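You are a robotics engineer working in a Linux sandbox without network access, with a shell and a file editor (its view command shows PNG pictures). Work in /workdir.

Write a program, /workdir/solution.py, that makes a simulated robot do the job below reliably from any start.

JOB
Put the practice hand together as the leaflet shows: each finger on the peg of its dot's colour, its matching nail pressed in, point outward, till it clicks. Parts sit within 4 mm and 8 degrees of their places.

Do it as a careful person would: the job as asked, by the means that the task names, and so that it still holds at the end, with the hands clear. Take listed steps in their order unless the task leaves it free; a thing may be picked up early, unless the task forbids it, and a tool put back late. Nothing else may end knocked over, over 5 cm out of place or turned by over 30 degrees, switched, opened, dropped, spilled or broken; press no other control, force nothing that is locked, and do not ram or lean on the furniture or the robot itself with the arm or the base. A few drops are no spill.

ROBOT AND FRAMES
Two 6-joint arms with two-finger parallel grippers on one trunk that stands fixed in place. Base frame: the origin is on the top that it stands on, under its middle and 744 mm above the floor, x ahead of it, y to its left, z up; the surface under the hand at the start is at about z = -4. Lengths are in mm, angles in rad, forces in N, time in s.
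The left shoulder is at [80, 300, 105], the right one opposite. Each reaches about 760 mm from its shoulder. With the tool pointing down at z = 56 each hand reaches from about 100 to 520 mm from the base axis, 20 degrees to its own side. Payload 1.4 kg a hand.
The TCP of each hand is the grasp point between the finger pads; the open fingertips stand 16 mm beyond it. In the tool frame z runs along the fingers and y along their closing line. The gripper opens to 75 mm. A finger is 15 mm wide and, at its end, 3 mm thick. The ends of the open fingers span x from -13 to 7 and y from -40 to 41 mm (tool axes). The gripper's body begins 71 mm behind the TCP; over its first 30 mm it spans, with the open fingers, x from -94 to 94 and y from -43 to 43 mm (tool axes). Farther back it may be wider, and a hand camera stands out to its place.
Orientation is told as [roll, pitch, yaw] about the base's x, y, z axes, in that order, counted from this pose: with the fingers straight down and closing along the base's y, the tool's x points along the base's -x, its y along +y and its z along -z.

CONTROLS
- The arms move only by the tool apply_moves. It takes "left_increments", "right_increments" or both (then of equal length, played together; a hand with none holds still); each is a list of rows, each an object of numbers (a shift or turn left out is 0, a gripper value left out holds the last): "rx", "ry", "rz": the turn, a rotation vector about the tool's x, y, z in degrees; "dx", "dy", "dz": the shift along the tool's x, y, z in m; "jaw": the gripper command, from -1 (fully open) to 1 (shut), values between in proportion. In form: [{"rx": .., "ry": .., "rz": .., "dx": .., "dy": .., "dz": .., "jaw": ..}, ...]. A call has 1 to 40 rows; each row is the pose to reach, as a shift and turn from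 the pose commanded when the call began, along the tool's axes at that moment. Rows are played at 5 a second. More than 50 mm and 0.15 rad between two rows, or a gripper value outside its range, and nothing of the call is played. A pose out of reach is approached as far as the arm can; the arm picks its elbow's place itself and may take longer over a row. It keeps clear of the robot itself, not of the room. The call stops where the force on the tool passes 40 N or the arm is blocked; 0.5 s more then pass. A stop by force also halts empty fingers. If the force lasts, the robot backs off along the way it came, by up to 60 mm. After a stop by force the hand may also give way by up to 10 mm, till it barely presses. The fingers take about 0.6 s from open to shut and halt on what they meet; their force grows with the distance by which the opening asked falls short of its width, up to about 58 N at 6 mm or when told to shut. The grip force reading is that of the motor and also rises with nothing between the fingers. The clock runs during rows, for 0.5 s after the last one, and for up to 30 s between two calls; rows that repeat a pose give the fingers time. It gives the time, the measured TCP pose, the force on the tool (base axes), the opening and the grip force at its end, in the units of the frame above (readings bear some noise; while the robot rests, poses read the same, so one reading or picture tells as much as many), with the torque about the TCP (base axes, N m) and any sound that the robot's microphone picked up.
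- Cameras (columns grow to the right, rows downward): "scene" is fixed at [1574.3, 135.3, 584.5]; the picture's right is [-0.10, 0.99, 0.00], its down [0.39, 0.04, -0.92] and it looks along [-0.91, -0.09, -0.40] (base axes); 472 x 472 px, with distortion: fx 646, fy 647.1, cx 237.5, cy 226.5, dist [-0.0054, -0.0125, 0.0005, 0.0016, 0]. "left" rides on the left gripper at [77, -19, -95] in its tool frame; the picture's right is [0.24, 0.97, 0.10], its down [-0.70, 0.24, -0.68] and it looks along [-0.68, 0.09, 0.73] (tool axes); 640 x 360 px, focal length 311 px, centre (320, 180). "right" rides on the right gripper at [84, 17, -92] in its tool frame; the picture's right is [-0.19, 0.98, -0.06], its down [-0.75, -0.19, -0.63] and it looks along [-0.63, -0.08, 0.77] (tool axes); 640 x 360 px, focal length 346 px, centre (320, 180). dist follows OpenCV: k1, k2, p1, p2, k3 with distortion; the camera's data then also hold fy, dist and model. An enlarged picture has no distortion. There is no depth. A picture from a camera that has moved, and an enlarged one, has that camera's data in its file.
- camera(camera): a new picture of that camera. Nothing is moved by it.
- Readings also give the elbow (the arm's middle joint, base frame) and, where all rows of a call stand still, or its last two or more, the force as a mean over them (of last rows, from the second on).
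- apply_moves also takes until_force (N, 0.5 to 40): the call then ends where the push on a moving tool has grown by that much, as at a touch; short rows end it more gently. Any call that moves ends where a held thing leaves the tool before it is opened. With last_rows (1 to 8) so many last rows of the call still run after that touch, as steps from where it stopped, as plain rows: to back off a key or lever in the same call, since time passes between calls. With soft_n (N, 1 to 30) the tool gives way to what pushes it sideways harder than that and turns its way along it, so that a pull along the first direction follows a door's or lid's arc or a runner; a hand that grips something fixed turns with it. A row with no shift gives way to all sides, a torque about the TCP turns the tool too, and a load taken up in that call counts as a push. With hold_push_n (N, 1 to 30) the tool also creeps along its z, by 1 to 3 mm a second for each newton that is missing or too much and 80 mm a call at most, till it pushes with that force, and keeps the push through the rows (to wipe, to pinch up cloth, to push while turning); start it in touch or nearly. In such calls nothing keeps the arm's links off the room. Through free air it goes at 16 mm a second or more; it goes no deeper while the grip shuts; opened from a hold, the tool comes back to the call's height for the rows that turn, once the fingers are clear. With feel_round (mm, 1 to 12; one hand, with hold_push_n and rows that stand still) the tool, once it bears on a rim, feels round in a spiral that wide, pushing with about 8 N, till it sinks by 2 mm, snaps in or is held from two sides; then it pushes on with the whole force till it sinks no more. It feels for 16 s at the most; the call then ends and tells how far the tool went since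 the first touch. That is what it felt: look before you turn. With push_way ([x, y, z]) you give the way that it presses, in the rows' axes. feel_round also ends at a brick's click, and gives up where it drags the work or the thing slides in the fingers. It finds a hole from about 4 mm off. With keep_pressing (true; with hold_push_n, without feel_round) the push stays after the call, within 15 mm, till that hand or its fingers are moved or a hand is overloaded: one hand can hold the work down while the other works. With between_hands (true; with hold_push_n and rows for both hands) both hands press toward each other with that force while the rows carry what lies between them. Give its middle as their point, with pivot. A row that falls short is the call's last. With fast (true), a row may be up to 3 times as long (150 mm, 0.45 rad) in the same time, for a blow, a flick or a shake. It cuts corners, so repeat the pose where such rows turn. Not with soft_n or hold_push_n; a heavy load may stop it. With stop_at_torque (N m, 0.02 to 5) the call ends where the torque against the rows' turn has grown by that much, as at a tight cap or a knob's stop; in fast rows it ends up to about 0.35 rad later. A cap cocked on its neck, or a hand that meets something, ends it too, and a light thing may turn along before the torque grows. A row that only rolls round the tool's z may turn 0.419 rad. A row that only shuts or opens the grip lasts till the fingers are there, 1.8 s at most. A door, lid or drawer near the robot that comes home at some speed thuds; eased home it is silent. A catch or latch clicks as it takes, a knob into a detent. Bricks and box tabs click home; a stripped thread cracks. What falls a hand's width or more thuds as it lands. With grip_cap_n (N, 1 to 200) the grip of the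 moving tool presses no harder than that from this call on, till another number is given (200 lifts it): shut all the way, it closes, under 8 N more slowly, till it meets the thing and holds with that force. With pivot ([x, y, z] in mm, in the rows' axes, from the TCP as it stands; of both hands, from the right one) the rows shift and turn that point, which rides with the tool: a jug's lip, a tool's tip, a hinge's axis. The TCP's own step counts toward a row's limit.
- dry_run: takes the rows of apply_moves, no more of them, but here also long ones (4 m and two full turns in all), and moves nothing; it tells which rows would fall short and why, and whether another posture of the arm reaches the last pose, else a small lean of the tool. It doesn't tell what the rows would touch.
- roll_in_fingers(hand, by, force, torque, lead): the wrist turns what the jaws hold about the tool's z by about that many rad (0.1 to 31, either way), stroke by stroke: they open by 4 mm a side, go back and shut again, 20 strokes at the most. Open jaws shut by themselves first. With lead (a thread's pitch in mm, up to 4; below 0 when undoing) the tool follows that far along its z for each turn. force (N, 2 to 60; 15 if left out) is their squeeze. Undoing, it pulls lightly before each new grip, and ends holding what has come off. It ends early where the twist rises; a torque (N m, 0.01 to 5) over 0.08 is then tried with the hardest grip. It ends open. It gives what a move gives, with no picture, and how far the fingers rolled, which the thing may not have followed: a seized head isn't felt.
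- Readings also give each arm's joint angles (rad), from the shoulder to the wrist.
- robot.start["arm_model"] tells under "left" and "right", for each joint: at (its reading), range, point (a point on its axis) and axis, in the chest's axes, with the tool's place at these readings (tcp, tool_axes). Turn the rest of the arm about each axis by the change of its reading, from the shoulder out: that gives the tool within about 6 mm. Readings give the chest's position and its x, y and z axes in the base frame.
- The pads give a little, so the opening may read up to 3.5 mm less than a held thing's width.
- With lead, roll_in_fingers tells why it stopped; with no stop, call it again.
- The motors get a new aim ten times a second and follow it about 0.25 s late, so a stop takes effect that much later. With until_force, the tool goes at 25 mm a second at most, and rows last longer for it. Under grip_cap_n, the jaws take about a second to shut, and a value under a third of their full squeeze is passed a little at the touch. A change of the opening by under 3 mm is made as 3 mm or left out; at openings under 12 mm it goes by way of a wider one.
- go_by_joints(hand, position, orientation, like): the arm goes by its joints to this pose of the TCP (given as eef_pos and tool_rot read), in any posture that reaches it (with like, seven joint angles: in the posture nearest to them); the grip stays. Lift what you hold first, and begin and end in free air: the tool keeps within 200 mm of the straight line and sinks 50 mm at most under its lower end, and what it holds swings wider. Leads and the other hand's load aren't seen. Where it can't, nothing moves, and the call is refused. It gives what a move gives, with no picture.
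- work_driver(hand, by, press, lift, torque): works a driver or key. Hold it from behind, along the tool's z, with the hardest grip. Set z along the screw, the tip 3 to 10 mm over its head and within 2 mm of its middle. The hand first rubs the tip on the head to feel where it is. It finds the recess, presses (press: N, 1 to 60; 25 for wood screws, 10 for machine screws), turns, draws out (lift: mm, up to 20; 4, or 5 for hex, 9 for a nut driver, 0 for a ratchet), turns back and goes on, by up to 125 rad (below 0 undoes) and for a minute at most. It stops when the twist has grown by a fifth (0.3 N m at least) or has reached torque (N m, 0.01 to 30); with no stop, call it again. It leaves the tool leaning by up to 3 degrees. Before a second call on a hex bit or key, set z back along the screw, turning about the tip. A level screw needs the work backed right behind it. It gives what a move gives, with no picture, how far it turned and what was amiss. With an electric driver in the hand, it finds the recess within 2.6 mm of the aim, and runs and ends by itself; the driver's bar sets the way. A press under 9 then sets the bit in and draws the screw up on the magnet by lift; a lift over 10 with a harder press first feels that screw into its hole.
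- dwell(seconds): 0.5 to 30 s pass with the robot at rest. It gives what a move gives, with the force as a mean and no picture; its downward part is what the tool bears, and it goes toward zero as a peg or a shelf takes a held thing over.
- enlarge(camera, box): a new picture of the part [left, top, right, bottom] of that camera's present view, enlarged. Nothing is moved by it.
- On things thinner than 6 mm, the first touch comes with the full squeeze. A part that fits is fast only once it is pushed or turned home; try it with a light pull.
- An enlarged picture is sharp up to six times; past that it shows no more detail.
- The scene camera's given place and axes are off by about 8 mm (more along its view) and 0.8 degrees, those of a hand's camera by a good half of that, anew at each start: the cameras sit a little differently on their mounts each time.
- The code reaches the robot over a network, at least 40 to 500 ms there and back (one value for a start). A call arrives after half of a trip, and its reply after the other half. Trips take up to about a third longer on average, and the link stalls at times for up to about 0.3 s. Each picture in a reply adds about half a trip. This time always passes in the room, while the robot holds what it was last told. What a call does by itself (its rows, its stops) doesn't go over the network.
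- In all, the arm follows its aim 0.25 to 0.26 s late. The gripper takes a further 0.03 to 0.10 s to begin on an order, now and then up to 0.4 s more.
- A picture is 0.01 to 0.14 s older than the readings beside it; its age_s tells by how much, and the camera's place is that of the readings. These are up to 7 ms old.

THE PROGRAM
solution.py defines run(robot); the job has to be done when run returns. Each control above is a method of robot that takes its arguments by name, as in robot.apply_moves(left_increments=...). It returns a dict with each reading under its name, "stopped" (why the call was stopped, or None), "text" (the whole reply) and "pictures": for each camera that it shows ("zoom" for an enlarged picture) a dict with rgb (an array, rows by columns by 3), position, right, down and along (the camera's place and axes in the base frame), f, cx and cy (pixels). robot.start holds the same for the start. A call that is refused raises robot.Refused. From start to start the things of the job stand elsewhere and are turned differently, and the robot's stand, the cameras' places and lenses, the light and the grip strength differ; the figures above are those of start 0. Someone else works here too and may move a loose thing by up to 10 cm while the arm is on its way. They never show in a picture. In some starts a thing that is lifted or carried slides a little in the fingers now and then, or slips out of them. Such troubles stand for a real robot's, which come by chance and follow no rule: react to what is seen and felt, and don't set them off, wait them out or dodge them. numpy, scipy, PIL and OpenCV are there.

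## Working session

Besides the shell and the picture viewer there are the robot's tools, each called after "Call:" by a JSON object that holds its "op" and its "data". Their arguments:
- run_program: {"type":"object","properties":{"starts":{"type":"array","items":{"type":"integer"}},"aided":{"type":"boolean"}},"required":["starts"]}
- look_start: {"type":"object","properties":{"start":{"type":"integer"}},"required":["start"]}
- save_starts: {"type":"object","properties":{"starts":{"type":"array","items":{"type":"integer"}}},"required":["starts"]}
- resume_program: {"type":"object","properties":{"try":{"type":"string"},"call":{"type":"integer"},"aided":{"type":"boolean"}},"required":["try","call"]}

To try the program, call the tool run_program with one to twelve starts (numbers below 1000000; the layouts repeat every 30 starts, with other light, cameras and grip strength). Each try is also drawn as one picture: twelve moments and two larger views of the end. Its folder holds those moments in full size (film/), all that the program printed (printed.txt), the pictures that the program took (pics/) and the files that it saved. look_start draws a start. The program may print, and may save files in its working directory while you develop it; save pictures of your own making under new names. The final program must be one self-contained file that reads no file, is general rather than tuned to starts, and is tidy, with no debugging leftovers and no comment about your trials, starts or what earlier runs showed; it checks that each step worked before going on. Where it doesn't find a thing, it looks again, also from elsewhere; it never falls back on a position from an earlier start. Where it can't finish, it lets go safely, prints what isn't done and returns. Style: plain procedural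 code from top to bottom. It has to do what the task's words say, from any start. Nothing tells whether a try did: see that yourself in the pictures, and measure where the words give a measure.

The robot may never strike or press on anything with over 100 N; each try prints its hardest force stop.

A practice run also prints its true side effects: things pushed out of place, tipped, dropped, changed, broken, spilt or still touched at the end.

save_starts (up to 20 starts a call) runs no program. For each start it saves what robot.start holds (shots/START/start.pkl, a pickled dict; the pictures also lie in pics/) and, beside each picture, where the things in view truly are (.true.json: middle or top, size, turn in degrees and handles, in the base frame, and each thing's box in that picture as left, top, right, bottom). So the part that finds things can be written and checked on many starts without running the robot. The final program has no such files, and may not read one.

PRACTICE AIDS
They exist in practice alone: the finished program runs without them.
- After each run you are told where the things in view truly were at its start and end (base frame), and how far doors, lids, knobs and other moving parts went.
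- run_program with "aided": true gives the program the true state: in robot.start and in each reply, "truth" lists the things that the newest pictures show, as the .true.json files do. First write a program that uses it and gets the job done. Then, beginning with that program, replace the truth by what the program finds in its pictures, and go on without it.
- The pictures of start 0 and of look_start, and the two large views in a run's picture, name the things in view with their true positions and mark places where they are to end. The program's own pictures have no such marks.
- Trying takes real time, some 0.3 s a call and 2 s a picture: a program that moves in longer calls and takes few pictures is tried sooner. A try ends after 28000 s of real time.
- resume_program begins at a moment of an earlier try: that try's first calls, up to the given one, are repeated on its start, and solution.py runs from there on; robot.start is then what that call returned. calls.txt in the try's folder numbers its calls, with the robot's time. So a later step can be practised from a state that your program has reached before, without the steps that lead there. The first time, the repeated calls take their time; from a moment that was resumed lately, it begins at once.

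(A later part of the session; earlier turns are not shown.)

```bash
cd /workdir && cat dev/core/20_shapes.py dev/core/70_look.py
```

```text
# ---------------------------------------------------------------- the kit's shapes, at size 1
# A finger's origin is the mouth of its socket, a nail's the end of its tab; both point along -y.

PAINT = {'table': (170, 145, 185), 'black': (45, 45, 48), 'jaw': (40, 40, 42),
         'skin': (210, 150, 110), 'slot': (80, 41, 27), 'grey': (185, 185, 185),
         'dim': (125, 122, 122), 'white': (220, 215, 210), 'red': (190, 25, 30), 'yellow': (220, 175, 25),
         'teal': (25, 150, 135), 'blue': (35, 70, 190), 'purple': (95, 35, 160)}
PAINTS = list(PAINT)
FINGER = {'teal': (95.5, 9.82, 51.1), 'blue': (88.5, 9.39, 47.6), 'yellow': (83.5, 9.6, 45.1),
          'purple': (69.5, 8.54, 37.8), 'red': (65.5, 11.22, 35.7)}  # length, half width, knuckle
NAIL = {'teal': 7.5, 'blue': 7.16, 'yellow': 7.35, 'purple': 6.51, 'red': 8.56}  # half width
PEG = {'teal': (-2.13, -11.95, 5), 'blue': (-26.66, -8.91, -9), 'yellow': (22.37, -6.74, 19),
       'purple': (-50.27, -0.57, -25), 'red': (44.26, 36.66, 52)}  # x, y, degrees on the board
PLATE_TOP, PEG_HEIGHT, STAND_FLOOR = 12.0, 11.05, 13.3
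SOCKET_FROM_ROOT, SLOT_FROM_TIP, NAIL_BED, TAB_LENGTH = 12.6, 10.5, 12.0, 5.0
FINGER_TOP = 20.9
TIP_SHARE = 0.83  # of a finger's width, what is left under its nail
FINGER_SECTION = [(.452, 0), (.787, .1), (.956, .248), (1, .555), (.943, .768), (.785, .902), (.427, 1)]
NAIL_SECTION = [(.666, 0), (.958, .222), (1, .592), (.937, .774), (.666, .941), (.235, 1)]
NAIL_RINGS = [(8, .52, 5.18, 7.98), (6.3, .839, 5, 8.68), (2.3, 1, 5, 9.08), (-7.7, 1, 5, 9.1),
              (-14.75, .823, 4.9, 8.56), (-19.8, .522, 5.08, 7.75), (-21.8, .252, 5.34, 7.07)]
PALM = [(-44.5, 14.6, 14.8), (-55.2, 21.2, 18.5), (-56.2, 48.8, 18.6), (-40.4, 101.4, 16.8),
        (8.1, 99.8, 15.2), (28.6, 67.3, 21.6), (26.4, 14.7, 15.2), (-48.3, 14.6, 25.5),
        (-55.9, 21.7, 27.6), (-56.4, 38, 31.1), (-54.8, 61.4, 33.4), (-47.5, 78.6, 37.2),
        (-40.1, 101.4, 36), (11.3, 102.6, 36.4), (26.5, 67.5, 37.3), (28.1, 40.1, 31.9),
        (26.8, 20, 30.4), (30.3, 14.7, 26.1), (-12.8, 14.7, 30.8), (-44.5, 18.6, 33.7),
        (17.5, 17.4, 32.8), (-11.7, 22.9, 36.7), (-48.3, 49.1, 39.4), (14.6, 50.2, 39.9),
        (-12, 60, 44.3), (-31.8, 102.2, 46.2), (1.2, 99.5, 47.9)]
STEP_PANEL = np.array([(-174, 200), (-105, 190), (-125, 134), (-196, 146)])
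PANELS = [('black', [(80, 16), (172, 16), (172, 105), (80, 105)]), ('black', STEP_PANEL),
          ('black', [(-58.6, 109), (38.4, 95.5), (9.4, 17), (-89.6, 36)])]  # x, z on the leaflet's face
PANELS += [('dim', STEP_PANEL + shift) for shift in ((100, 0), (201, 0), (302, 0), (-5, -113))]
# Cuts through a jaw: z; back x, front x and y of its inner face; the same of its outer face.
JAW = [(16.3, -5, 3.7, .56, -5, 5.64, 2.19), (14.72, -5.7, 6.01, -.06, -6, 6.11, 3),
       (-11.77, -29.11, 11, .75, -25, 6.18, 7.68), (-26.96, -42.97, 8.2, 1.9, -36, 6.52, 13.7),
       (-53.87, -67.89, 10.77, 3.43, -55, 6.27, 25.18), (-66, -78, -20, 4.8, -75, -1.6, 29.8)]
JAW_TIP = 16.3


def solid(corners, paint, trust=0.0, lead=0.0):
    """A convex piece. Its outline weighs `trust` in a fit; it shows through `lead` mm of cover."""
    corners = np.asarray(corners, float)
    faces = np.unique(ConvexHull(corners).equations.round(5), axis=0)
    return dict(corners=corners, faces=faces, paint=PAINTS.index(paint), trust=trust, lead=lead)


def block(*levels):
    """The corners of stacked rectangles, each given as half width, half length and height."""
    return np.array([(i * x, j * y, z) for x, y, z in levels for i in (-1, 1) for j in (-1, 1)])


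def rounded_block(x, y, low, high, radius):
    ways = np.array([unit(np.array(w)) for w in itertools.product((0, 1), repeat=3) if any(w)])
    corner = np.array([x, y, (high - low) / 2]) - radius + radius * ways
    return np.vstack([corner * s for s in itertools.product((-1, 1), repeat=3)]) + [0, 0, (low + high) / 2]


def rings(section, half_width, rows):
    """Cuts through a part, each given as y, share of the width, and lowest and highest z."""
    x, t = np.vstack([section, np.array(section) * [-1, 1]]).T
    return [np.c_[x * share * half_width, x * 0 + y, low + t * (high - low)] for y, share, low, high in rows]


def seat_of(name):
    """The thing that takes this finger or nail, and the part's pose on it."""
    colour, kind = name.split()
    if kind == 'finger':
        x, y, degrees = PEG[colour]
        return 'board', at(x, y, PLATE_TOP, np.radians(degrees))
    y = SOCKET_FROM_ROOT + SLOT_FROM_TIP - FINGER[colour][0]
    return colour + ' finger', at(0, y, NAIL_BED - TAB_LENGTH)


def on_leaflet(x, z):
    return np.array([x, z * np.tan(np.pi / 6) - 99, z])


def finger_shape(colour):
    length, half_width, knuckle = FINGER[colour]
    rows = [(0, .732, 2.12, 16.88), (3.53, .944, 0, 19.72), (11.54, 1, 0, 20.73), (26.13, .943, 0, 18.91),
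            (knuckle - 4.94, .915, 0, 18), (knuckle, .963, 0, 18.6), (knuckle + 4.25, .886, 0, 17),
            (length - 21.3, .867, 0, 15.45), (length - 18.9, .847, 0, 12.05), (length - 5, .81, 0, 12.05),
            (length - 1.5, .64, 1.07, 11.08), (length, .378, 3.08, 9.06)]
    cuts = rings(FINGER_SECTION, half_width, [(SOCKET_FROM_ROOT - r[0],) + r[1:] for r in rows])
    a = np.arange(20) * np.pi / 10
    dot = [(4.18 * np.cos(t), SOCKET_FROM_ROOT - 11.5 + 4.18 * np.sin(t), z)
           for t in a for z in (FINGER_TOP - .63, FINGER_TOP)]
    slot = block((2.34, 4.84, 11.08), (2.34, 4.84, 11.1)) + [0, seat_of(colour + ' nail')[1][1, 3], 0]
    pieces = [solid(np.vstack(pair), 'skin', .6) for pair in zip(cuts, cuts[1:])]
    pieces += [solid(dot, colour, 1, 2), solid(slot, 'slot', .6, 3)]
    rough = [np.vstack([cuts[k][[0, 2, 4, 6, 7, 9, 11, 13]] for k in part]) for part in ((0, 2, 7), (8, 9, 11))]
    return pieces, [solid(corners, 'skin') for corners in rough]


def shape_of(name):
    """A thing's pieces as the cameras see them, and as the arms keep clear of them."""
    colour, kind = name.split()[0], name.split()[-1]
    if kind == 'finger':
        return finger_shape(colour)
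    if kind == 'nail':
        pieces = [solid(np.vstack(rings(NAIL_SECTION, NAIL[colour], NAIL_RINGS)), colour, 1),
                  solid(block((1.4, 3.9, 0), (2, 4.5, 1.2), (2, 4.5, TAB_LENGTH)), 'white', .5)]
        rough = rings([(1, 0), (1, 1)], NAIL[colour], NAIL_RINGS[::2])
        return pieces, [solid(np.vstack(rough), colour), pieces[1]]
    if kind == 'board':
        peg = block((3.04, 8.04, 0), (3.04, 8.04, 9), (1.86, 6.86, PEG_HEIGHT))
        pegs = [solid(moved(seat_of(c + ' finger')[1], peg), c, 1) for c in COLOURS]
        palm = solid(PALM, 'skin', .1)
        pieces = [solid(rounded_block(103, 115, 2.1, PLATE_TOP, 2.85), 'black', .4),
                  solid(rounded_block(32.2, 7.1, PLATE_TOP, 52.1, 5.7) + [-14.1, 106.2, 0], 'white', .1)]
        rough = [solid(block((103, 115, 0), (103, 115, PLATE_TOP)), 'black'),
                 solid(block((32, 7, 0), (32, 7, 52)) + [-14, 106, 0], 'white')]
        return pieces + pegs + [palm], rough + pegs + [palm]
    if kind == 'holder':
        plate = solid(rounded_block(45, 97.5, 0, 5.1, 1.3), 'grey', .3)
        return [plate], [solid(block((45, 97.5, 0), (45, 97.5, 5), (40, 84, 23)), 'grey')]
    tent = np.array([(x, y, z) for x in (-210, 210) for y, z in ((-99, 0), (54, 265), (96, 0))])
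    panels = [solid([on_leaflet(x, z) - (0, d, 0) for x, z in corners for d in (0, .1)], paint, .1, 2)
              for paint, corners in PANELS]
    return [solid(tent, 'white', .05)] + panels, [solid(tent * [1.04, 1.08, 1.05], 'white')]


def jaw_cuts(opening):
    """The corners of the cuts through both jaws, in the tool frame: jaw, cut, corner, xyz."""
    cuts = np.array([[(a, y, z), (b, y, z), (c, w, z), (d, w, z)] for z, a, b, y, c, d, w in JAW])
    cuts = cuts + [0, opening / 2, 0]
    return np.array([cuts, cuts * [1, -1, 1]])


@functools.lru_cache(8)
def jaw_shape(opening):
    return [solid(np.vstack(pair), 'jaw', 1.0 if pair[1][0, 2] > -60 else 0.0)
            for jaw in jaw_cuts(opening) for pair in zip(jaw, jaw[1:])]


# ---------------------------------------------------------------- looking

SPOTS = np.array([(x, y, 0.0) for x in range(-20, 821, 40) for y in range(-640, 641, 40)])  # all within reach


def close_view(robot, hand, places):
    """A view from where the hand is, sharpest around some places."""
    view = take_view(robot, hand)
    enlarge_on(robot, view, places, 12)
    return view


def outline_of(name):
    return moved(place_of(name), corners_of(name))


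def nearest_hand(place):
    return min(HANDS, key=lambda hand: np.linalg.norm(ARMS[hand]['foot'] - place))


def overlooked(view, camera):
    """How likely a thing at each spot is to be overlooked in a view from this camera pose."""
    seen = (SPOTS - camera[:3, 3]) @ camera[:3, :3]
    hidden = kinds_at(view, pixels(view['pictures'][0], seen)[None])[0] == HIDDEN
    return np.where(hidden, 1, np.minimum(0.35 + (np.linalg.norm(seen, axis=1) / 1000) ** 4, 1))


def left_to_see(near, radius):
    """Each spot's share of what is left to see in the neighbourhood of a place."""
    weights = BELIEF['unseen'] / (1 + (np.linalg.norm(SPOTS - near, axis=1) / radius) ** 6)
    return weights / weights.sum()


def lookout(near):
    """The spot at which to look next. It counts as partly seen from now on, even if it cannot be seen."""
    around = cdist(SPOTS, SPOTS) < 150
    best = np.argmax(around @ left_to_see(near, 255))
    BELIEF['unseen'][around[best]] *= 0.9
    return SPOTS[best]


def view_costs(hand, q, target, distance, blank, weights, here, room, balls):
    tool = skeleton(ARMS[hand], q)[0]
    yield 5 * max(tool[2, 2] + 0.1, 0)
    camera = tool @ ARMS[hand]['mount']
    sight = target - camera[:3, 3]
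    yield 8 * (1 - unit(sight) @ camera[:3, :3] @ [0, -0.14, 0.99]) + 2 * (1 + unit(sight)[2])
    yield 5 * np.log(np.linalg.norm(sight) / distance) ** 2 + (np.linalg.norm(camera[:3, 3] - here) < distance / 4)
    yield 0.05 * abs(q - ARMS[hand]['q']).max() + 0.1 * q[4] ** 2 + 2.5 * weights @ overlooked(blank, camera)
    body, line = arm_balls(hand, q, balls), np.c_[np.linspace(camera[:3, 3], target, 20), np.zeros(20)]
    yield not BELIEF['floor'] and gap(room, line[:14]) < 5
    yield 0 if gap(room, body) > 25 and beyond_work(body) < 100 else np.inf


def vantage(hand, target, distance):
    """A new posture from which the hand's camera looks past the jaws and down at a place as well as it can."""
    blank = dict(hand=hand, pictures=[ARMS[hand]['lens']])
    blank['kinds'] = blot_out(blank, np.zeros(ARMS[hand]['lens']['size'][::-1], np.uint8), [hand], KIND, 7)
    weights, here = left_to_see(target, distance / 3), (place_of(hand) @ ARMS[hand]['mount'])[:3, 3]
    return best_posture(hand, view_costs, target, distance, blank, weights, here,
                        surroundings(hand), present_balls(hand))[0]


def look_around(robot, hand, target, distance, names):
    """Look at a place from a new side. Gives the names of the things that were seen."""
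    if not held_by(hand) and ARMS[hand]['opening'] < 70 and not BELIEF['floor']:
        set_jaws(robot, hand, 75)
    travel(robot, hand, vantage(hand, np.array(target, float), distance))
    view, seen = overview(robot, hand), []
    BELIEF['unseen'] *= overlooked(view, camera_pose(view))
    for name in names:
        if carriers(name)[-1] in HANDS:
            continue
        least = 0.85 if name == 'holder' else None  # its long sides also fit where it is shifted along them
        if (name not in MISSING and doubt_of(view, name) < 12 and measure(view, [name], least)
                or (name in MISSING or name not in DONE) and find(view, name)):
            seen.append(name)
            ARMS[hand]['sightings'] += 1
            if MISSING.pop(name, None) is not None:
                front = corners_of(name)[:, 1] < (0 if name == 'leaflet' else np.inf)
                BELIEF['table'] += list(outline_of(name)[front, :2])
    return seen


def survey(robot):
    """Find the things from high above, then let each arm take its bearings on the board."""
    wanted = NAMES[:-len(COLOURS)]
    for hand in sorted(HANDS * 2) * 4:
        complete = all(name in THINGS for name in wanted)
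        if ARMS[hand]['sightings'] < 4 or not complete:
            target = place_of('board')[:3, 3] if complete else lookout((360, ARMS[hand]['foot'][1] / 3, 0))
            attempt(robot, look_around, hand, target, 520, wanted)
    if 'board' not in THINGS:
        raise RuntimeError('the board is nowhere to be seen')
    BELIEF['floor'] = 0
    for hand, distance in itertools.product(HANDS[::-1], (340, 260)):
        BELIEF['unseen'][:] = 1
        attempt(robot, look_around, hand, place_of('board')[:3, 3], distance, wanted)


def miss(name, why='the %s is not where it was'):
    MISSING.setdefault(name, 0)
    raise RuntimeError(why % name)


def look_for(robot, name):
    """Look once more for a missing thing: first where it was believed, then ever farther around that."""
    count, clues = MISSING[name], [name] + ['holder'] * name.endswith('nail') + ['board']
    last = next(place_of(other)[:3, 3] for other in clues if other in THINGS)
    if count == 0:
        BELIEF['unseen'][:] = 1
    if count == 3 and 'holder' in clues:
        MISSING.setdefault('holder', 0)
    MISSING[name] += 1
    target = last if count < 3 else lookout(last)
    hand = nearest_hand(CHANCE.normal(target, 100 * min(count, 2)))
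    names = sorted(NAMES, key=lambda other: other in PARTS and other in MISSING)
    look_around(robot, hand, target, (260, 340, 220, 400)[count % 4], names)
```

```bash
cd /workdir && cat dev/core/45_search.py; cat dev/mk.py
```

```text
# ---------------------------------------------------------------- finding things by their colours

ALIKE = {'jaw': 'black', 'dim': 'black', 'white': 'grey', 'slot': 'skin'}
KIND = np.array([PAINTS.index(ALIKE.get(paint, paint)) for paint in PAINTS])
VIVID, HIDDEN = [PAINTS.index(colour) for colour in COLOURS], len(PAINTS)
DULL = [PAINTS.index(paint) for paint in ('table', 'black', 'jaw', 'grey', 'dim', 'white')]
ON_TABLE, FALLEN = [60, 60, .2, .002, .002, .3], [60, 60, .5, .05, .1, .3]  # how unsure a new find's pose is
FLOORS = {None: 0.0, 'board': PLATE_TOP, 'holder': 5.1}  # what a part may lie on, and its height
# A thing is looked for at patches of one paint: their middles on the thing, and their areas in mm2.
MARKS = {'board': [(-14, 57, 35)], 'holder': [(0, 0, 5)], 'leaflet': [on_leaflet(126, 70), on_leaflet(-20, 70)]}
AREAS = {'board': (3000, 20000), 'holder': (5000, 30000), 'leaflet': (400, 8000),
         'finger': (500, 6000), 'nail': (60, 1200)}


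def sharpen(view):
    """Join a view's enlarged pictures into one large picture with the colours of the whole."""
    whole = view['pictures'][0]
    large = dict(f=3 * whole['f'], middle=3 * whole['middle'] + 1, size=3 * whole['size'])
    rgb = cv2.resize(whole['rgb'], None, fx=3, fy=3)
    large['rgb'] = rgb.copy()
    for tile in view['pictures'][1:]:
        zoom = large['f'] / tile['f']
        paste = np.c_[zoom * np.eye(2), large['middle'] - zoom * tile['middle']]
        part, cover = (cv2.warpAffine(image, paste, rgb.shape[1::-1])
                       for image in (tile['rgb'], np.full(tile['rgb'].shape[:2], 255, np.uint8)))
        part, inside = part[cover == 255], cover == 255
        large['rgb'][inside] = np.minimum(part * np.median((rgb[inside] + 1.0) / (part + 1.0), axis=0), 255)
    view['pictures'] = [large]
    view['kinds'] = kinds_seen(view)
    return view


def nearest_tone(tone, known):
    return np.argmax(tone @ known.T - (known ** 2).sum(1) / 2, axis=-1)


def kinds_seen(view):
    """The kind of paint that each pixel shows, in the light that the table tells. The jaws hide some.

    Colours are told by their hue, which holds in shade too, and dull paints also by their brightness.
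    """
    picture = view['pictures'][0]
    tone = tones(cv2.GaussianBlur(picture['rgb'], (0, 0), 1.0))
    some, table = tone[::8, ::8].reshape(-1, 3), TONE[0]
    for _ in range(4):
        table = np.average(some, 0, np.exp(-(((some - table) / [.1, .07, .3]) ** 2).sum(1)) + 1e-9)
    glossy = tones(np.array([PAINT[colour] for colour in COLOURS]) * 0.8 + 62)
    known = np.vstack([TONE, glossy]) + np.float32((table - TONE[0]) * [.5, .3, 1])
    known[0] = table
    kinds = np.r_[KIND, VIVID][nearest_tone(tone[..., :2], known[:, :2])]
    kinds = np.where(np.isin(kinds, DULL), KIND[DULL][nearest_tone(tone, known[DULL])], kinds)
    return blot_out(view, kinds.astype(np.uint8), HANDS, KIND)


def blot_out(view, kinds, names, which, border=1):
    """A copy of a view's kinds of paint in which the pieces of some kinds of these things are hidden."""
    picture, cover = view['pictures'][0], np.zeros_like(kinds)
    for _, piece, _, uv, depth in pieces_shown(picture, scene_of(view, names)):
        if KIND[piece['paint']] in which:
            hull = cv2.convexHull(np.clip(uv, -20000, 20000).astype(np.int32))
            cv2.fillConvexPoly(cover, hull, 1)
            cv2.polylines(cover, [hull], True, 1, int(2 * border * picture['f'] / max(depth.mean(), 100)) + 1)
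    return np.where((cover > 0) & np.isin(kinds, which), HIDDEN, kinds).astype(np.uint8)


def kinds_at(view, uv):
    return cv2.remap(view['kinds'], uv.astype(np.float32), None, cv2.INTER_NEAREST, borderValue=HIDDEN)


def overview(robot, hand):
    """A view that is sharp all over, for finding things."""
    view = take_view(robot, hand)
    measure(view, [hand])
    size = view['pictures'][0]['size']
    for tile in itertools.product((1, 3, 5), repeat=2):
        enlarge(robot, view, size * tile / 6, size[1] / 6)
    return sharpen(view)


def telling(name, kinds):
    """The kinds of paint as they count for finding a thing: to a part, black and grey are just ground."""
    return kinds * ~np.isin(kinds, [PAINTS.index('black'), PAINTS.index('grey')]) if name in PARTS else kinds


def pattern(name, lie):
    """Points on and around a thing that lies like this, seen from above, and their kinds of paint."""
    lens, above = dict(f=2000, middle=np.full(2, 500), size=np.full(2, 1000)), DOWN @ at(z=-2000)
    bodies = [(SHAPES[name][0], above @ lie)]
    bodies += [(SHAPES[other][0], above @ lie @ np.linalg.solve(place_of(name), place_of(other)))
               for other in riders(name) if other != name]
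    corners = pixels(lens, moved(above @ lie, corners_of(name)))
    step = max(np.ptp(corners, axis=0).max() / 90, 1)
    low, high = corners.min(0) - 12 * step, corners.max(0) + 12 * step
    grid = np.stack(np.meshgrid(*map(np.arange, low, high, (step, step))), -1)
    paint, owner, depth = first_hits(lens, grid.reshape(-1, 2), pieces_shown(lens, bodies))
    points = moved(np.linalg.inv(above), rays(lens, grid.reshape(-1, 2)) * np.minimum(depth, 2000)[:, None])
    away = cv2.distanceTransform((owner < 0).astype(np.uint8).reshape(grid.shape[:2]), cv2.DIST_L2, 3).ravel()
    kinds = telling(name, KIND[paint])
    groups = np.where(np.isin(kinds, VIVID), VIVID[0], kinds)
    usable = (owner >= 0) | ((away > 5 / step) & (away < 5 / step + 5) & (name != 'leaflet'))
    members = [np.flatnonzero(usable & (groups == group)) for group in np.unique(groups)]
    picks = [CHANCE.choice(group, 80) for group in members if len(group) * step ** 2 > 40]
    return points[picks, :], kinds[np.array(picks)]


def likeness(view, points, kinds, spots):
    """How well a pattern fits a view at each of some spots: x, y, z, yaw and size."""
    flat = (points[..., 0] + 1j * points[..., 1]).ravel() * np.exp(1j * spots[:, 3:4])
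    world = np.stack([flat.real, flat.imag, points[..., 2].ravel() + 0 * flat.real], -1) * spots[:, None, 4:]
    uv = pixels(view['pictures'][0], moved(np.linalg.inv(camera_pose(view)), world + spots[:, None, :3]))
    seen = kinds_at(view, uv).reshape(-1, *kinds.shape)
    shares = (seen == kinds).mean(2) / np.maximum((seen != HIDDEN).mean(2), 0.6)
    return (shares + 0.05).prod(1) ** (1 / len(kinds)) - 0.05


def blobs(view, name, kind, areas):
    """The patches of a kind of paint that may be this thing: their pixel and what lies under them."""
    picture, camera = view['pictures'][0], camera_pose(view)
    mask = cv2.morphologyEx((view['kinds'] == kind).astype(np.uint8), cv2.MORPH_OPEN, np.ones((3, 3)))
    _, _, stats, middles = cv2.connectedComponentsWithStats(mask)
    fall = np.maximum(-rays(picture, middles) @ camera[2, :3], 0.01)
    area = stats[:, cv2.CC_STAT_AREA] * (camera[2, 3] / picture['f']) ** 2 / fall ** 3
    middles = middles[(area > areas[0]) & (area < areas[1])]
    large = [other for other in THINGS if other not in PARTS and name in PARTS]
    plates = [(pieces[:1], T) for pieces, T in scene_of(view, large)]
    under = [(large + [None])[owner] for owner in first_hits(picture, middles, pieces_shown(picture, plates))[1]]
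    return [(middle, floor) for middle, floor in zip(middles, under) if floor in FLOORS]


def best_spot(view, model, spots, spread):
    """Breed spots from those where a pattern fits best. Gives the best one and how well it fits."""
    for shrink in (1, 1, 1, 0.8, 0.6, 0.4, 0.3, 0.2, 0):
        scores = likeness(view, *model, spots)
        best = spots[np.argsort(-scores)[:5]]
        spots = np.vstack([best, CHANCE.normal(np.repeat(best, 20, axis=0), spread * shrink)])
        if scores.max() < 0.5 - 0.4 * shrink:
            break
    return best[0], scores.max()


def lies(name, parent):
    """The poses in which a thing may rest on a top, or lean on what stands there, the usual one first."""
    if name not in PARTS:
        return [np.eye(4)]
    if name.endswith('finger'):
        tumbles = [turn(1, quarters * np.pi / 2) for quarters in range(4)]
    else:
        tumbles = [turn(0, 0.26)] + [turn(1, roll) for roll in (np.pi, 0.72, -0.72, np.pi / 2, -np.pi / 2)]
        tumbles += [turn(0, pitch) for pitch in (0.6, 0.95, -0.5) if parent]
    rests = [at(z=-moved(T, skin_of(name))[:, 2].min()) @ T for T in tumbles]
    return [at(z=STAND_FLOOR - FLOORS[parent])] * (parent == 'holder') + rests


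def likely_places(view, name, fallen):
    """Where a view may show a thing, the likeliest first: what it lies on, its pose, and how unsure that is."""
    colour, sort = name.split()[0], name.split()[-1]
    camera, size = camera_pose(view), size_of(name)
    spread = np.array([4, 4, 0, 0.1, 0.01] if name in PARTS else [14, 14, 0, 0.1, 0.02])
    kind = PAINTS.index({'nail': colour, 'holder': 'grey'}.get(sort, 'skin'))
    view = dict(view, kinds=telling(name, view['kinds']))
    if fallen:
        known = [other for other in THINGS if not MISSING.keys() & carriers(other)]
        view['kinds'] = blot_out(view, view['kinds'], known, [kind, PAINTS.index('skin')], 2)
    patches, places = blobs(view, name, kind, AREAS[sort]), []
    for parent in dict.fromkeys(floor for _, floor in patches):
        for number, lie in enumerate(lies(name, parent)[:None if fallen else 1]):
            model, marks = pattern(name, lie), moved(lie, MARKS.get(name) or [middle_of(name)])
            doubt = np.multiply(FALLEN, [1, 1, 6, 3, 3, 1]) if fallen and parent else FALLEN if number else ON_TABLE
            for middle in (middle for middle, floor in patches if floor == parent):
                way, spots = camera[:3, :3] @ rays(view['pictures'][0], middle[None])[0], []
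                for mark, yaw in itertools.product(marks, np.arange(36) * np.pi / 18):
                    mark = moved(at(z=FLOORS[parent], yaw=yaw), mark) * size
                    x, y, _ = camera[:3, 3] + way * (mark[2] - camera[2, 3]) / way[2] - mark
                    if name != 'leaflet' or np.sin(np.arctan2(y, x) - yaw) > 0.3:  # it faces the robot
                        spots.append([x, y, FLOORS[parent] * size, yaw, size])
                spot, score = best_spot(view, model, np.array(spots), spread)
                for flip in (0, np.pi) if name in PARTS else (0,):
                    T = at(*spot[:4]) @ scaled(size) @ at(*marks[0], flip) @ at(*-marks[0]) @ lie
                    places.append((score, parent, T, doubt))
    least = 0.45 if fallen else 0.7 if name == 'holder' else 0.58
    places = [place for place in places if place[0] > least and np.linalg.norm(place[2][:3, 3]) < 950]
    places.sort(key=lambda place: -place[0])
    places = [place[1:] for place in places[:20 if fallen else 6]]
    return places_in_seat(name) + places if fallen and seat_of(name)[0] in THINGS else places


def places_in_seat(name):
    """How a part may be at its seat: home, proud of it, tipped over its front rim or, if a nail, on its back."""
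    poses = [(at(z=z) @ turn(0, pitch), [.5, 10 * tilt, 2, tilt, tilt / 2, .03])
             for z, pitch, tilt in ((0, 0, .04), (3, 0.1, .15), (5, 0.55, .15), (6, 0.9, .15))]
    if name.endswith('nail'):
        poses.append((at(z=TAB_LENGTH) @ lies(name, None)[1], [3, 3, .5, .05, .2, .2]))
    return [(seat_of(name)[0], seat_pose(name) @ T @ scaled(size_of(name)), spread) for T, spread in poses]


def places_leaning(name):
    """How a part may lie where it is believed, if something holds it rolled to one side."""
    parent, middle, skin = THINGS[name]['parent'], middle_of(name), skin_of(name)
    poses = [place_of(name) @ at(*middle) @ turn(1, roll) @ at(*-middle) for roll in (0, -0.45, 0.45, -0.9, 0.9)]
    poses = [at(z=FLOORS[parent] * size_of(name) - moved(T, skin)[:, 2].min()) @ T for T in poses]
    return [(parent, T, [4, 4, 1, .1, .25, .1]) for T in poses]


def places_in_jaws(name):
    """How a held part may sit now: as believed, or squared up between the jaws, by its width or its height."""
    hand, local = THINGS[name]['parent'], local_pose(name)
    middle, along = moved(local, middle_of(name) * size_of(name) + 2.5 * UP * name.endswith('nail')), local[:3, 1]
    pivot = middle + along * (along @ ((0, 0, 11) - middle))
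    poses = [local]
    for axis in np.vstack([local[:3, ::2].T, -local[:3, ::2].T]):
        if axis[1] > 0.3:
            square = unit(np.cross(axis, (0, 1, 0)) + 1e-9) * np.arccos(min(axis[1], 1))
            poses += [twist([*pivot * (1, 0, 1), 0, swing, 0]) @ twist([0, 0, 0, *square]) @ at(*-pivot) @ local
                      for swing in (0, -0.35, 0.35)]
    slid = [(hand, place_of(hand) @ T @ scaled(size_of(name)), [4, .7, 4, .1, .15, .08]) for T in poses]
    return [(hand, place_of(name), None)] + slid


def paints_on(view, name, x):
    """The paints that a thing should show at pixels all over it, and the kinds of paint seen there."""
    picture, bodies = view['pictures'][0], scene_of(view, dict.fromkeys([name, *THINGS]), x)
    corners = pixels(picture, moved(bodies[0][1], corners_of(name)))
    uv = np.stack(np.meshgrid(*np.linspace(corners.min(0), corners.max(0), 90).T), -1)
    shown = pieces_shown(picture, bodies if name in PARTS else bodies[:1])
    paint, owner, _ = first_hits(picture, uv.reshape(-1, 2), shown)
    return paint[owner == 0], kinds_at(view, uv).ravel()[owner == 0]


def buried(view, name, x):
    """Would a nail's shell lie inside of something?"""
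    room = dict(surroundings(view['hand'], [name, 'holder', *MISSING]), floor=-np.inf)
    shell = moved(place_of(name, x), SHAPES[name][0][0]['corners'])
    return gap(room, np.c_[shell, np.zeros(len(shell))]) < -2.5


def misfit(view, name, x):
    """How much of a part shows the wrong colour, or inf if it cannot be there or what shows is another thing.

    The holder has to show most of its nails, and a finger its own dot or, rolled over, its whole body.
    """
    paint, seen = paints_on(view, name, x)
    if name not in PARTS:
        shows = [(seen == PAINTS.index(colour)).sum() > 15 for colour in COLOURS
                 if THINGS.get(colour + ' nail', dict(parent='holder'))['parent'] == name == 'holder']
        return np.inf if sum(shows) < len(shows) / 2 else 0
    colour, finger = PAINTS.index(name.split()[0]), name.endswith('finger')
    own, foreign = seen == colour, np.isin(seen, VIVID) & (seen != colour)
    wrong = (own != (paint == colour)) * (5 if finger else 2) + 10 * foreign
    upright = rigid(place_of(name, x))[2, 2] > 0.8
    wrong[seen == HIDDEN] = 4 * (finger and not upright)
    share = wrong.sum() / max((seen != HIDDEN).sum(), 1)
    another = own.sum() < foreign.sum() + 20 if upright else share > 0.3
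    return np.inf if (another if finger else buried(view, name, x)) else share


def choose(view, name, places):
    """Fit a thing to a view from each of some places, and believe the best fit if it is good enough.

    A place without a spread refines the present belief. A later place has to fit clearly better.
    """
    belief, things = dict(BELIEF), dict(THINGS)
    best = -np.inf, belief, things
    for parent, T, spread in places:
        BELIEF.update(x=belief['x'].copy(), cov=belief['cov'].copy())
        local = rigid(np.linalg.solve(place_of(parent), T) if parent else T)
        if spread is not None:
            put(name, parent, local, spread)
        guess = BELIEF['x'].copy()
        guess[BELIEF['slot'][name]] = untwist(np.linalg.solve(THINGS[name]['local'], local))
        x, cov, shares = fit(view, [name], 5 if name in PARTS else 20, guess)
        share = shares.get(name, 0) - 0.05 * (spread is not None)
        wrong = 0 if parent in HANDS else misfit(view, name, x)
        if share > enough(name) and share - wrong > best[0] + 0.01:
            best = share - wrong, dict(x=x, cov=cov), dict(THINGS)
        THINGS.clear()
        THINGS.update(things)
    BELIEF.update(best[1])
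    THINGS.update(best[2])
    return best[2] is not things


def find(view, name):
    """Look for a thing all over a view. A part that has gone missing may lie any way up."""
    if name in MISSING:
        fallen = name in PARTS and (name in THINGS or MISSING[name] > 3)
        return choose(view, name, likely_places(view, name, fallen))
    places = [(None, place_of(name), None)] * (name == 'holder')
    for parent, T, spread in likely_places(view, name, False):
        shifts = np.linalg.norm(moved(T - place_of(name), corners_of(name)), axis=1)
        unmoved = parent == THINGS[name]['parent'] and shifts.max() < doubt_of(view, name) + 3
        if np.linalg.norm((T - place_of(name))[:3, 3]) < 250:
            places.append((parent, T, None if unmoved else spread))
    return choose(view, name, places)
import sys, glob
def source(tail=()):
    parts=[open(f).read().strip('\n') for f in sorted(glob.glob('/workdir/dev/core/*.py'))+['/workdir/dev/'+t for t in tail]]
    return '\n\n\n'.join(parts)+'\n'
def load(tail=()):
    import types
    open('/tmp/sol.py','w').write(source(tail))
    m=types.ModuleType('sol'); exec(compile(source(tail),'/tmp/sol.py','exec'),m.__dict__); return m
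if __name__=='__main__':
    open('/workdir/solution.py','w').write(source(sys.argv[1:]))
```

```bash
cd /workdir && cat dev/core/30_arm.py dev/core/55_move.py
```

```text
# ---------------------------------------------------------------- the arms
# A posture is: azimuth, shoulder (from upright), elbow, wrist pitch, wrist side, roll.

USEFUL_RANGE = [-2.3, -0.58, 0.2, -2, -1.4, -3], [2.3, 2, 3, 2, 1.4, 3]  # elbow bent, hand over the table


def read_tool(reply, hand):
    rotation = Rotation.from_euler('xyz', reply[hand + '_tool_rot']).as_matrix()
    return pose(rotation, reply[hand + '_eef_pos']) @ DOWN


def describe_arm(start, hand):
    model = start['arm_model'][hand]
    lift = np.array([0, 0, start['chest position'][2]])
    point, axis = np.array(model['point']) + lift, np.array(model['axis'])
    tool = pose(np.array(model['tool_axes']).T, np.array(model['tcp']) + lift)
    wrist = point[6] + axis[6] * ((point[5] - point[6]) @ axis[6])
    arm = dict(foot=np.r_[point[0, :2], point[1, 2]], out=np.linalg.norm(point[1, :2] - point[0, :2]),
               lengths=np.linalg.norm([point[3] - point[1], point[4] - point[3], wrist - point[4]], axis=1),
               wrist=moved(np.linalg.inv(tool), wrist))
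    used = [0, 1, 3, 4, 5, 6]
    sense = np.sign([axis[0, 2], 1, 1, 1, axis[5] @ np.cross(wrist - point[4], axis[4]), -axis[6] @ tool[:3, 2]])
    room = np.array(model['range'])[used] - np.array(model['at'])[used, None]
    arm['range'] = np.clip(np.sort(posture(arm, tool)[:, None] + sense[:, None] * room).T, *USEFUL_RANGE).T
    picture = start['pictures'][hand]
    axes = Rotation.from_matrix(np.c_[picture['right'], picture['down'], picture['along']]).as_matrix()
    arm['mount'] = np.linalg.inv(read_tool(start, hand)) @ pose(axes, picture['position'])
    return dict(arm, lens=lens_of(picture))


def posture(arm, tool, stretch=False):
    """The posture in which the arm reads this tool pose. If it is too far: None, or the arm stretched."""
    wrist = moved(tool, arm['wrist']) - arm['foot']
    azimuth = np.arctan2(wrist[1], wrist[0])
    flat = at(yaw=-azimuth)[:3, :3]
    (r, _, z), (x, _, along) = flat @ wrist, (flat @ tool[:3, :3]).T
    upper, fore, neck = arm['lengths']
    side, slope = np.arcsin(np.clip(along[1], -1, 1)), np.pi - np.arctan2(along[0], -along[2])
    r, z = r - arm['out'] - neck * np.sin(slope), z - neck * np.cos(slope)
    chord = np.hypot(r, z)
    if stretch:
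        chord = np.clip(chord, abs(upper - fore) + 0.01, upper + fore - 0.01)
    if not abs(upper - fore) < chord < upper + fore:
        return None
    shoulder = np.arctan2(r, z) - np.arccos((upper ** 2 + chord ** 2 - fore ** 2) / (2 * upper * chord))
    elbow = np.pi - np.arccos((upper ** 2 + fore ** 2 - chord ** 2) / (2 * upper * fore))
    x = x @ (turn(1, slope) @ turn(0, -side))[:3, :3]
    return np.array([azimuth, shoulder, elbow, slope - shoulder - elbow, side, np.arctan2(-x[1], x[0])])


def skeleton(arm, q):
    """The tool pose of a posture, and a point on each joint's axis with that axis."""
    T = at(*arm['foot'], q[0])
    points, axes = [T[:3, 3]], [T[:3, 2]]
    T = T @ at(arm['out'])
    for angle, length in zip(q[1:4], arm['lengths']):
        points.append(T[:3, 3])
        axes.append(T[:3, 1])
        T = T @ twist([length * np.sin(angle), 0, length * np.cos(angle), 0, angle, 0])
    T = T @ turn(0, -q[4])
    tool = T @ at(yaw=-q[5]) @ at(*-arm['wrist'])
    return tool, np.array(points + [T[:3, 3]] * 2), np.array(axes + [-T[:3, 0], -T[:3, 2]])


def weight_torque(points, axes, place):
    """The torque on each joint, in N m, of one newton that pulls down at a place."""
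    lever = place - points
    return (lever[:, 0] * axes[:, 1] - lever[:, 1] * axes[:, 0]) / 1000


def true_skeleton(hand, q, x=None):
    """Where the arm truly is when it reads this posture."""
    arm, error = ARMS[hand], unknowns(hand, x)
    tool, points, axes = skeleton(arm, q)
    loads = ((1, 10, (points[1] + points[2]) / 2), (2, 10, (points[2] + points[3]) / 2),
             (3, 4, points[4]), (5, 8, moved(tool, (-35, 0, -100))))
    torque = sum(n * weight_torque(points, axes, place) * (np.arange(6) <= joint) for joint, n, place in loads)
    tool, points, axes = skeleton(arm, q + error[JOINTS] + np.repeat(FLEX + error[SAG], 3) * torque)
    stand = at(*arm['foot']) @ twist(error[BASE]) @ at(*-arm['foot'])
    return stand @ tool @ twist(error[WOBBLE]), moved(stand, points), axes


def outreach(arm, q):
    """How far the wrist is ahead of the arm's upright axis. Near or behind it, the arm would swing round."""
    return arm['out'] + arm['lengths'] @ np.sin(np.cumsum(q[1:4]))


def within_range(arm, q, spare):
    return q is not None and (q > arm['range'][:, 0] + spare).all() and (q < arm['range'][:, 1] - spare).all()


def reach(hand, tool, spare=0.04):
    """The posture that truly puts the tool at a pose, or None if the joints cannot take it."""
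    arm, guess = ARMS[hand], tool
    if np.linalg.norm(moved(tool, arm['wrist']) - arm['foot']) > arm['out'] + arm['lengths'].sum() + 25:
        return None
    for _ in range(3):
        q = posture(arm, guess, stretch=True)
        if not within_range(arm, q, -0.25):
            return None
        guess = tool @ np.linalg.inv(true_skeleton(hand, q)[0]) @ guess
    q = posture(arm, guess)
    return q if within_range(arm, q, spare) else None


# ---------------------------------------------------------------- what is believed

# An arm's unknown errors: joint zeros, stand, sag, camera bracket, and what is left in one posture.
JOINTS, BASE, SAG, LENS, WOBBLE = slice(0, 6), slice(6, 12), slice(12, 14), slice(14, 20), slice(20, 26)
FLEX = np.array([0.001, 0.014])  # rad per N m, of the large joints and of the wrist
WOBBLE_SPREAD = [.4, .4, .3, .002, .002, .0025]
ARM_SPREAD = ([.01, .012, .012, .045, .03, .04] + [10, 6, 8, .005, .017, .004] + [.0004, .003]
              + [4.5, 4.5, 6, .004, .004, .004] + WOBBLE_SPREAD)
PARTS = [colour + kind for kind in (' finger', ' nail') for colour in COLOURS]
NAMES = ['board', 'holder', 'leaflet'] + PARTS
SHAPES = {name: shape_of(name) for name in NAMES}


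def begin_belief():
    spreads = {'left': ARM_SPREAD, 'right': ARM_SPREAD, 'size': [.05, .05], **{name: [0] * 6 for name in NAMES}}
    ends = np.cumsum([len(s) for s in spreads.values()])
    BELIEF['slot'] = {key: np.arange(end - len(s), end) for (key, s), end in zip(spreads.items(), ends)}
    BELIEF['x'] = np.zeros(ends[-1])
    BELIEF['cov'] = np.diag(np.concatenate(list(spreads.values())) ** 2)
    BELIEF.update(floor=TALLEST, table=[], unseen=np.ones(len(SPOTS)))
    for record in (THINGS, DONE, TRIED, SOUNDS):
        record.clear()
    MISSING.update(dict.fromkeys(NAMES, 0))


def unknowns(key, x=None):
    return (BELIEF['x'] if x is None else x)[BELIEF['slot'][key]]


def size_of(name, x=None):
    """The kit has one size, the leaflet another."""
    return 1 + unknowns('size', x)[int(name == 'leaflet')]


def restart(slot, spread):
    BELIEF['x'][slot] = BELIEF['cov'][slot] = BELIEF['cov'][:, slot] = 0
    BELIEF['cov'][slot, slot] = np.square(spread)


def put(name, parent, local, spread):
    """Believe that a thing has this pose on the table (parent None), on a thing or in a hand."""
    THINGS[name] = dict(parent=parent, local=local)
    restart(BELIEF['slot'][name], 0)
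    loosen(name, spread)


def loosen(name, spread):
    """Allow for shifts and turns of a thing: in the axes of the tool that holds it, or across, along and up."""
    slot, parent, local = BELIEF['slot'][name], THINGS[name]['parent'], THINGS[name]['local']
    axes = np.kron(np.eye(2), (local if parent in HANDS else at(yaw=-heading(local)) @ local)[:3, :3])
    BELIEF['cov'][np.ix_(slot, slot)] += axes.T * np.square(spread) @ axes


def local_pose(name, x=None):
    return THINGS[name]['local'] @ twist(unknowns(name, x))


def place_of(name, x=None):
    """The map from the shape of a hand or a thing to the world: its pose, with the kit's size."""
    if name in HANDS:
        return true_skeleton(name, ARMS[name]['q'], x)[0]
    parent = THINGS[name]['parent']
    T = place_of(parent, x) @ local_pose(name, x) if parent else local_pose(name, x)
    return T if parent in NAMES else T @ scaled(size_of(name, x))


def carriers(name):
    """The thing itself and all that carries it."""
    return [name] + carriers(THINGS[name]['parent']) if name in THINGS else [name] if name else []


def riders(name):
    """The thing itself and all that it carries."""
    return [other for other in THINGS if name in carriers(other)]


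# ---------------------------------------------------------------- moving

STIFFNESS = np.array([80.0, 80, 80, 10, 10, 10])  # N m per rad of each joint
LAG = np.array([0, 0.004, 0.005, -0.0055, 0, 0])  # rad by which each joint mostly rests short
EMPTY = 1.0  # shut jaws that read less hold nothing


def listen(reply):
    SOUNDS.extend(re.findall('snap|pop', str(reply.get('heard'))))
    return reply


def note(reply):
    for hand, arm in ARMS.items():
        arm.update(q=posture(arm, read_tool(reply, hand), stretch=True), opening=reply[hand + '_grip_width'])
    return listen(reply)


def take_command(robot, hand):
    """Rows count from the arm's command. Where the robot may have changed that, make it the present pose."""
    arm = ARMS[hand]
    tool, command = (skeleton(arm, arm[key])[0] @ DOWN for key in ('q', 'command'))
    if arm['halted'] or (how_far(command, tool) > (9, 0.022)).any():
        arm.update(command=arm['q'], halted=False)
        note(robot.go_by_joints(hand=hand, position=tool[:3, 3].tolist(),
                                orientation=Rotation.from_matrix(tool[:3, :3]).as_euler('xyz').tolist()))


def play(robot, hand, postures, opening=None):
    """Command one posture after the other, and the jaws' opening."""
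    arm = ARMS[hand]
    for first in range(0, len(postures), 24):
        back, rows = np.linalg.inv(skeleton(arm, arm['command'])[0]), []
        for q in postures[first:first + 24]:
            shift, rotation = untwist(back @ skeleton(arm, q)[0]).reshape(2, 3)
            numbers = np.r_[shift / 1000, np.degrees(rotation)].tolist()
            rows.append(dict(zip(('dx', 'dy', 'dz', 'rx', 'ry', 'rz'), numbers)))
            if opening is not None:
                rows[-1]['jaw'] = float(1 - 2 * opening / 75)
        reply = note(robot.apply_moves(**{hand + '_increments': rows}))
        arm['command'] = q
        if reply['stopped'] or opening is None and 'out of reach' in reply['text']:
            arm.update(command=arm['q'], halted=True)
            raise RuntimeError('the %s arm stopped: %s' % (hand, reply['stopped'] or 'out of reach'))


def go(robot, hand, goal):
    """Go to a posture by a free way."""
    postures = [ARMS[hand]['command']]
    for corner in route(hand, goal):
        postures += between(hand, postures[-1], corner) + [corner]
    play(robot, hand, postures[1:])


def park(robot, hand):
    if abs(ARMS[hand]['q'] - ARMS[hand]['rest']).max() > 0.1:
        go(robot, hand, ARMS[hand]['rest'])


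def travel(robot, hand, goal):
    park(robot, other_hand(hand))
    go(robot, hand, goal)


def set_jaws(robot, hand, opening):
    play(robot, hand, [ARMS[hand]['command']] * 2, opening)


def read_arms(start):
    for hand, outward in zip(HANDS, (0.2, -0.2)):
        rest = np.array([outward, -0.25, 0.95, 1.55, 0, 0])
        ARMS[hand] = describe_arm(start, hand)
        ARMS[hand].update(rest=rest, command=rest, lag=LAG, way_out=None, halted=False, sightings=0)
    note(start)


def raise_arms(robot):
    """Let each camera see its own jaws, and raise its arm in an upright plane."""
    for hand, arm in ARMS.items():
        measure(take_view(robot, hand), [hand])
        set_jaws(robot, hand, 18)
        high = np.r_[arm['q'][0], arm['rest'][1:]]
        play(robot, hand, between(hand, arm['command'], high) + between(hand, high, arm['rest']))
```

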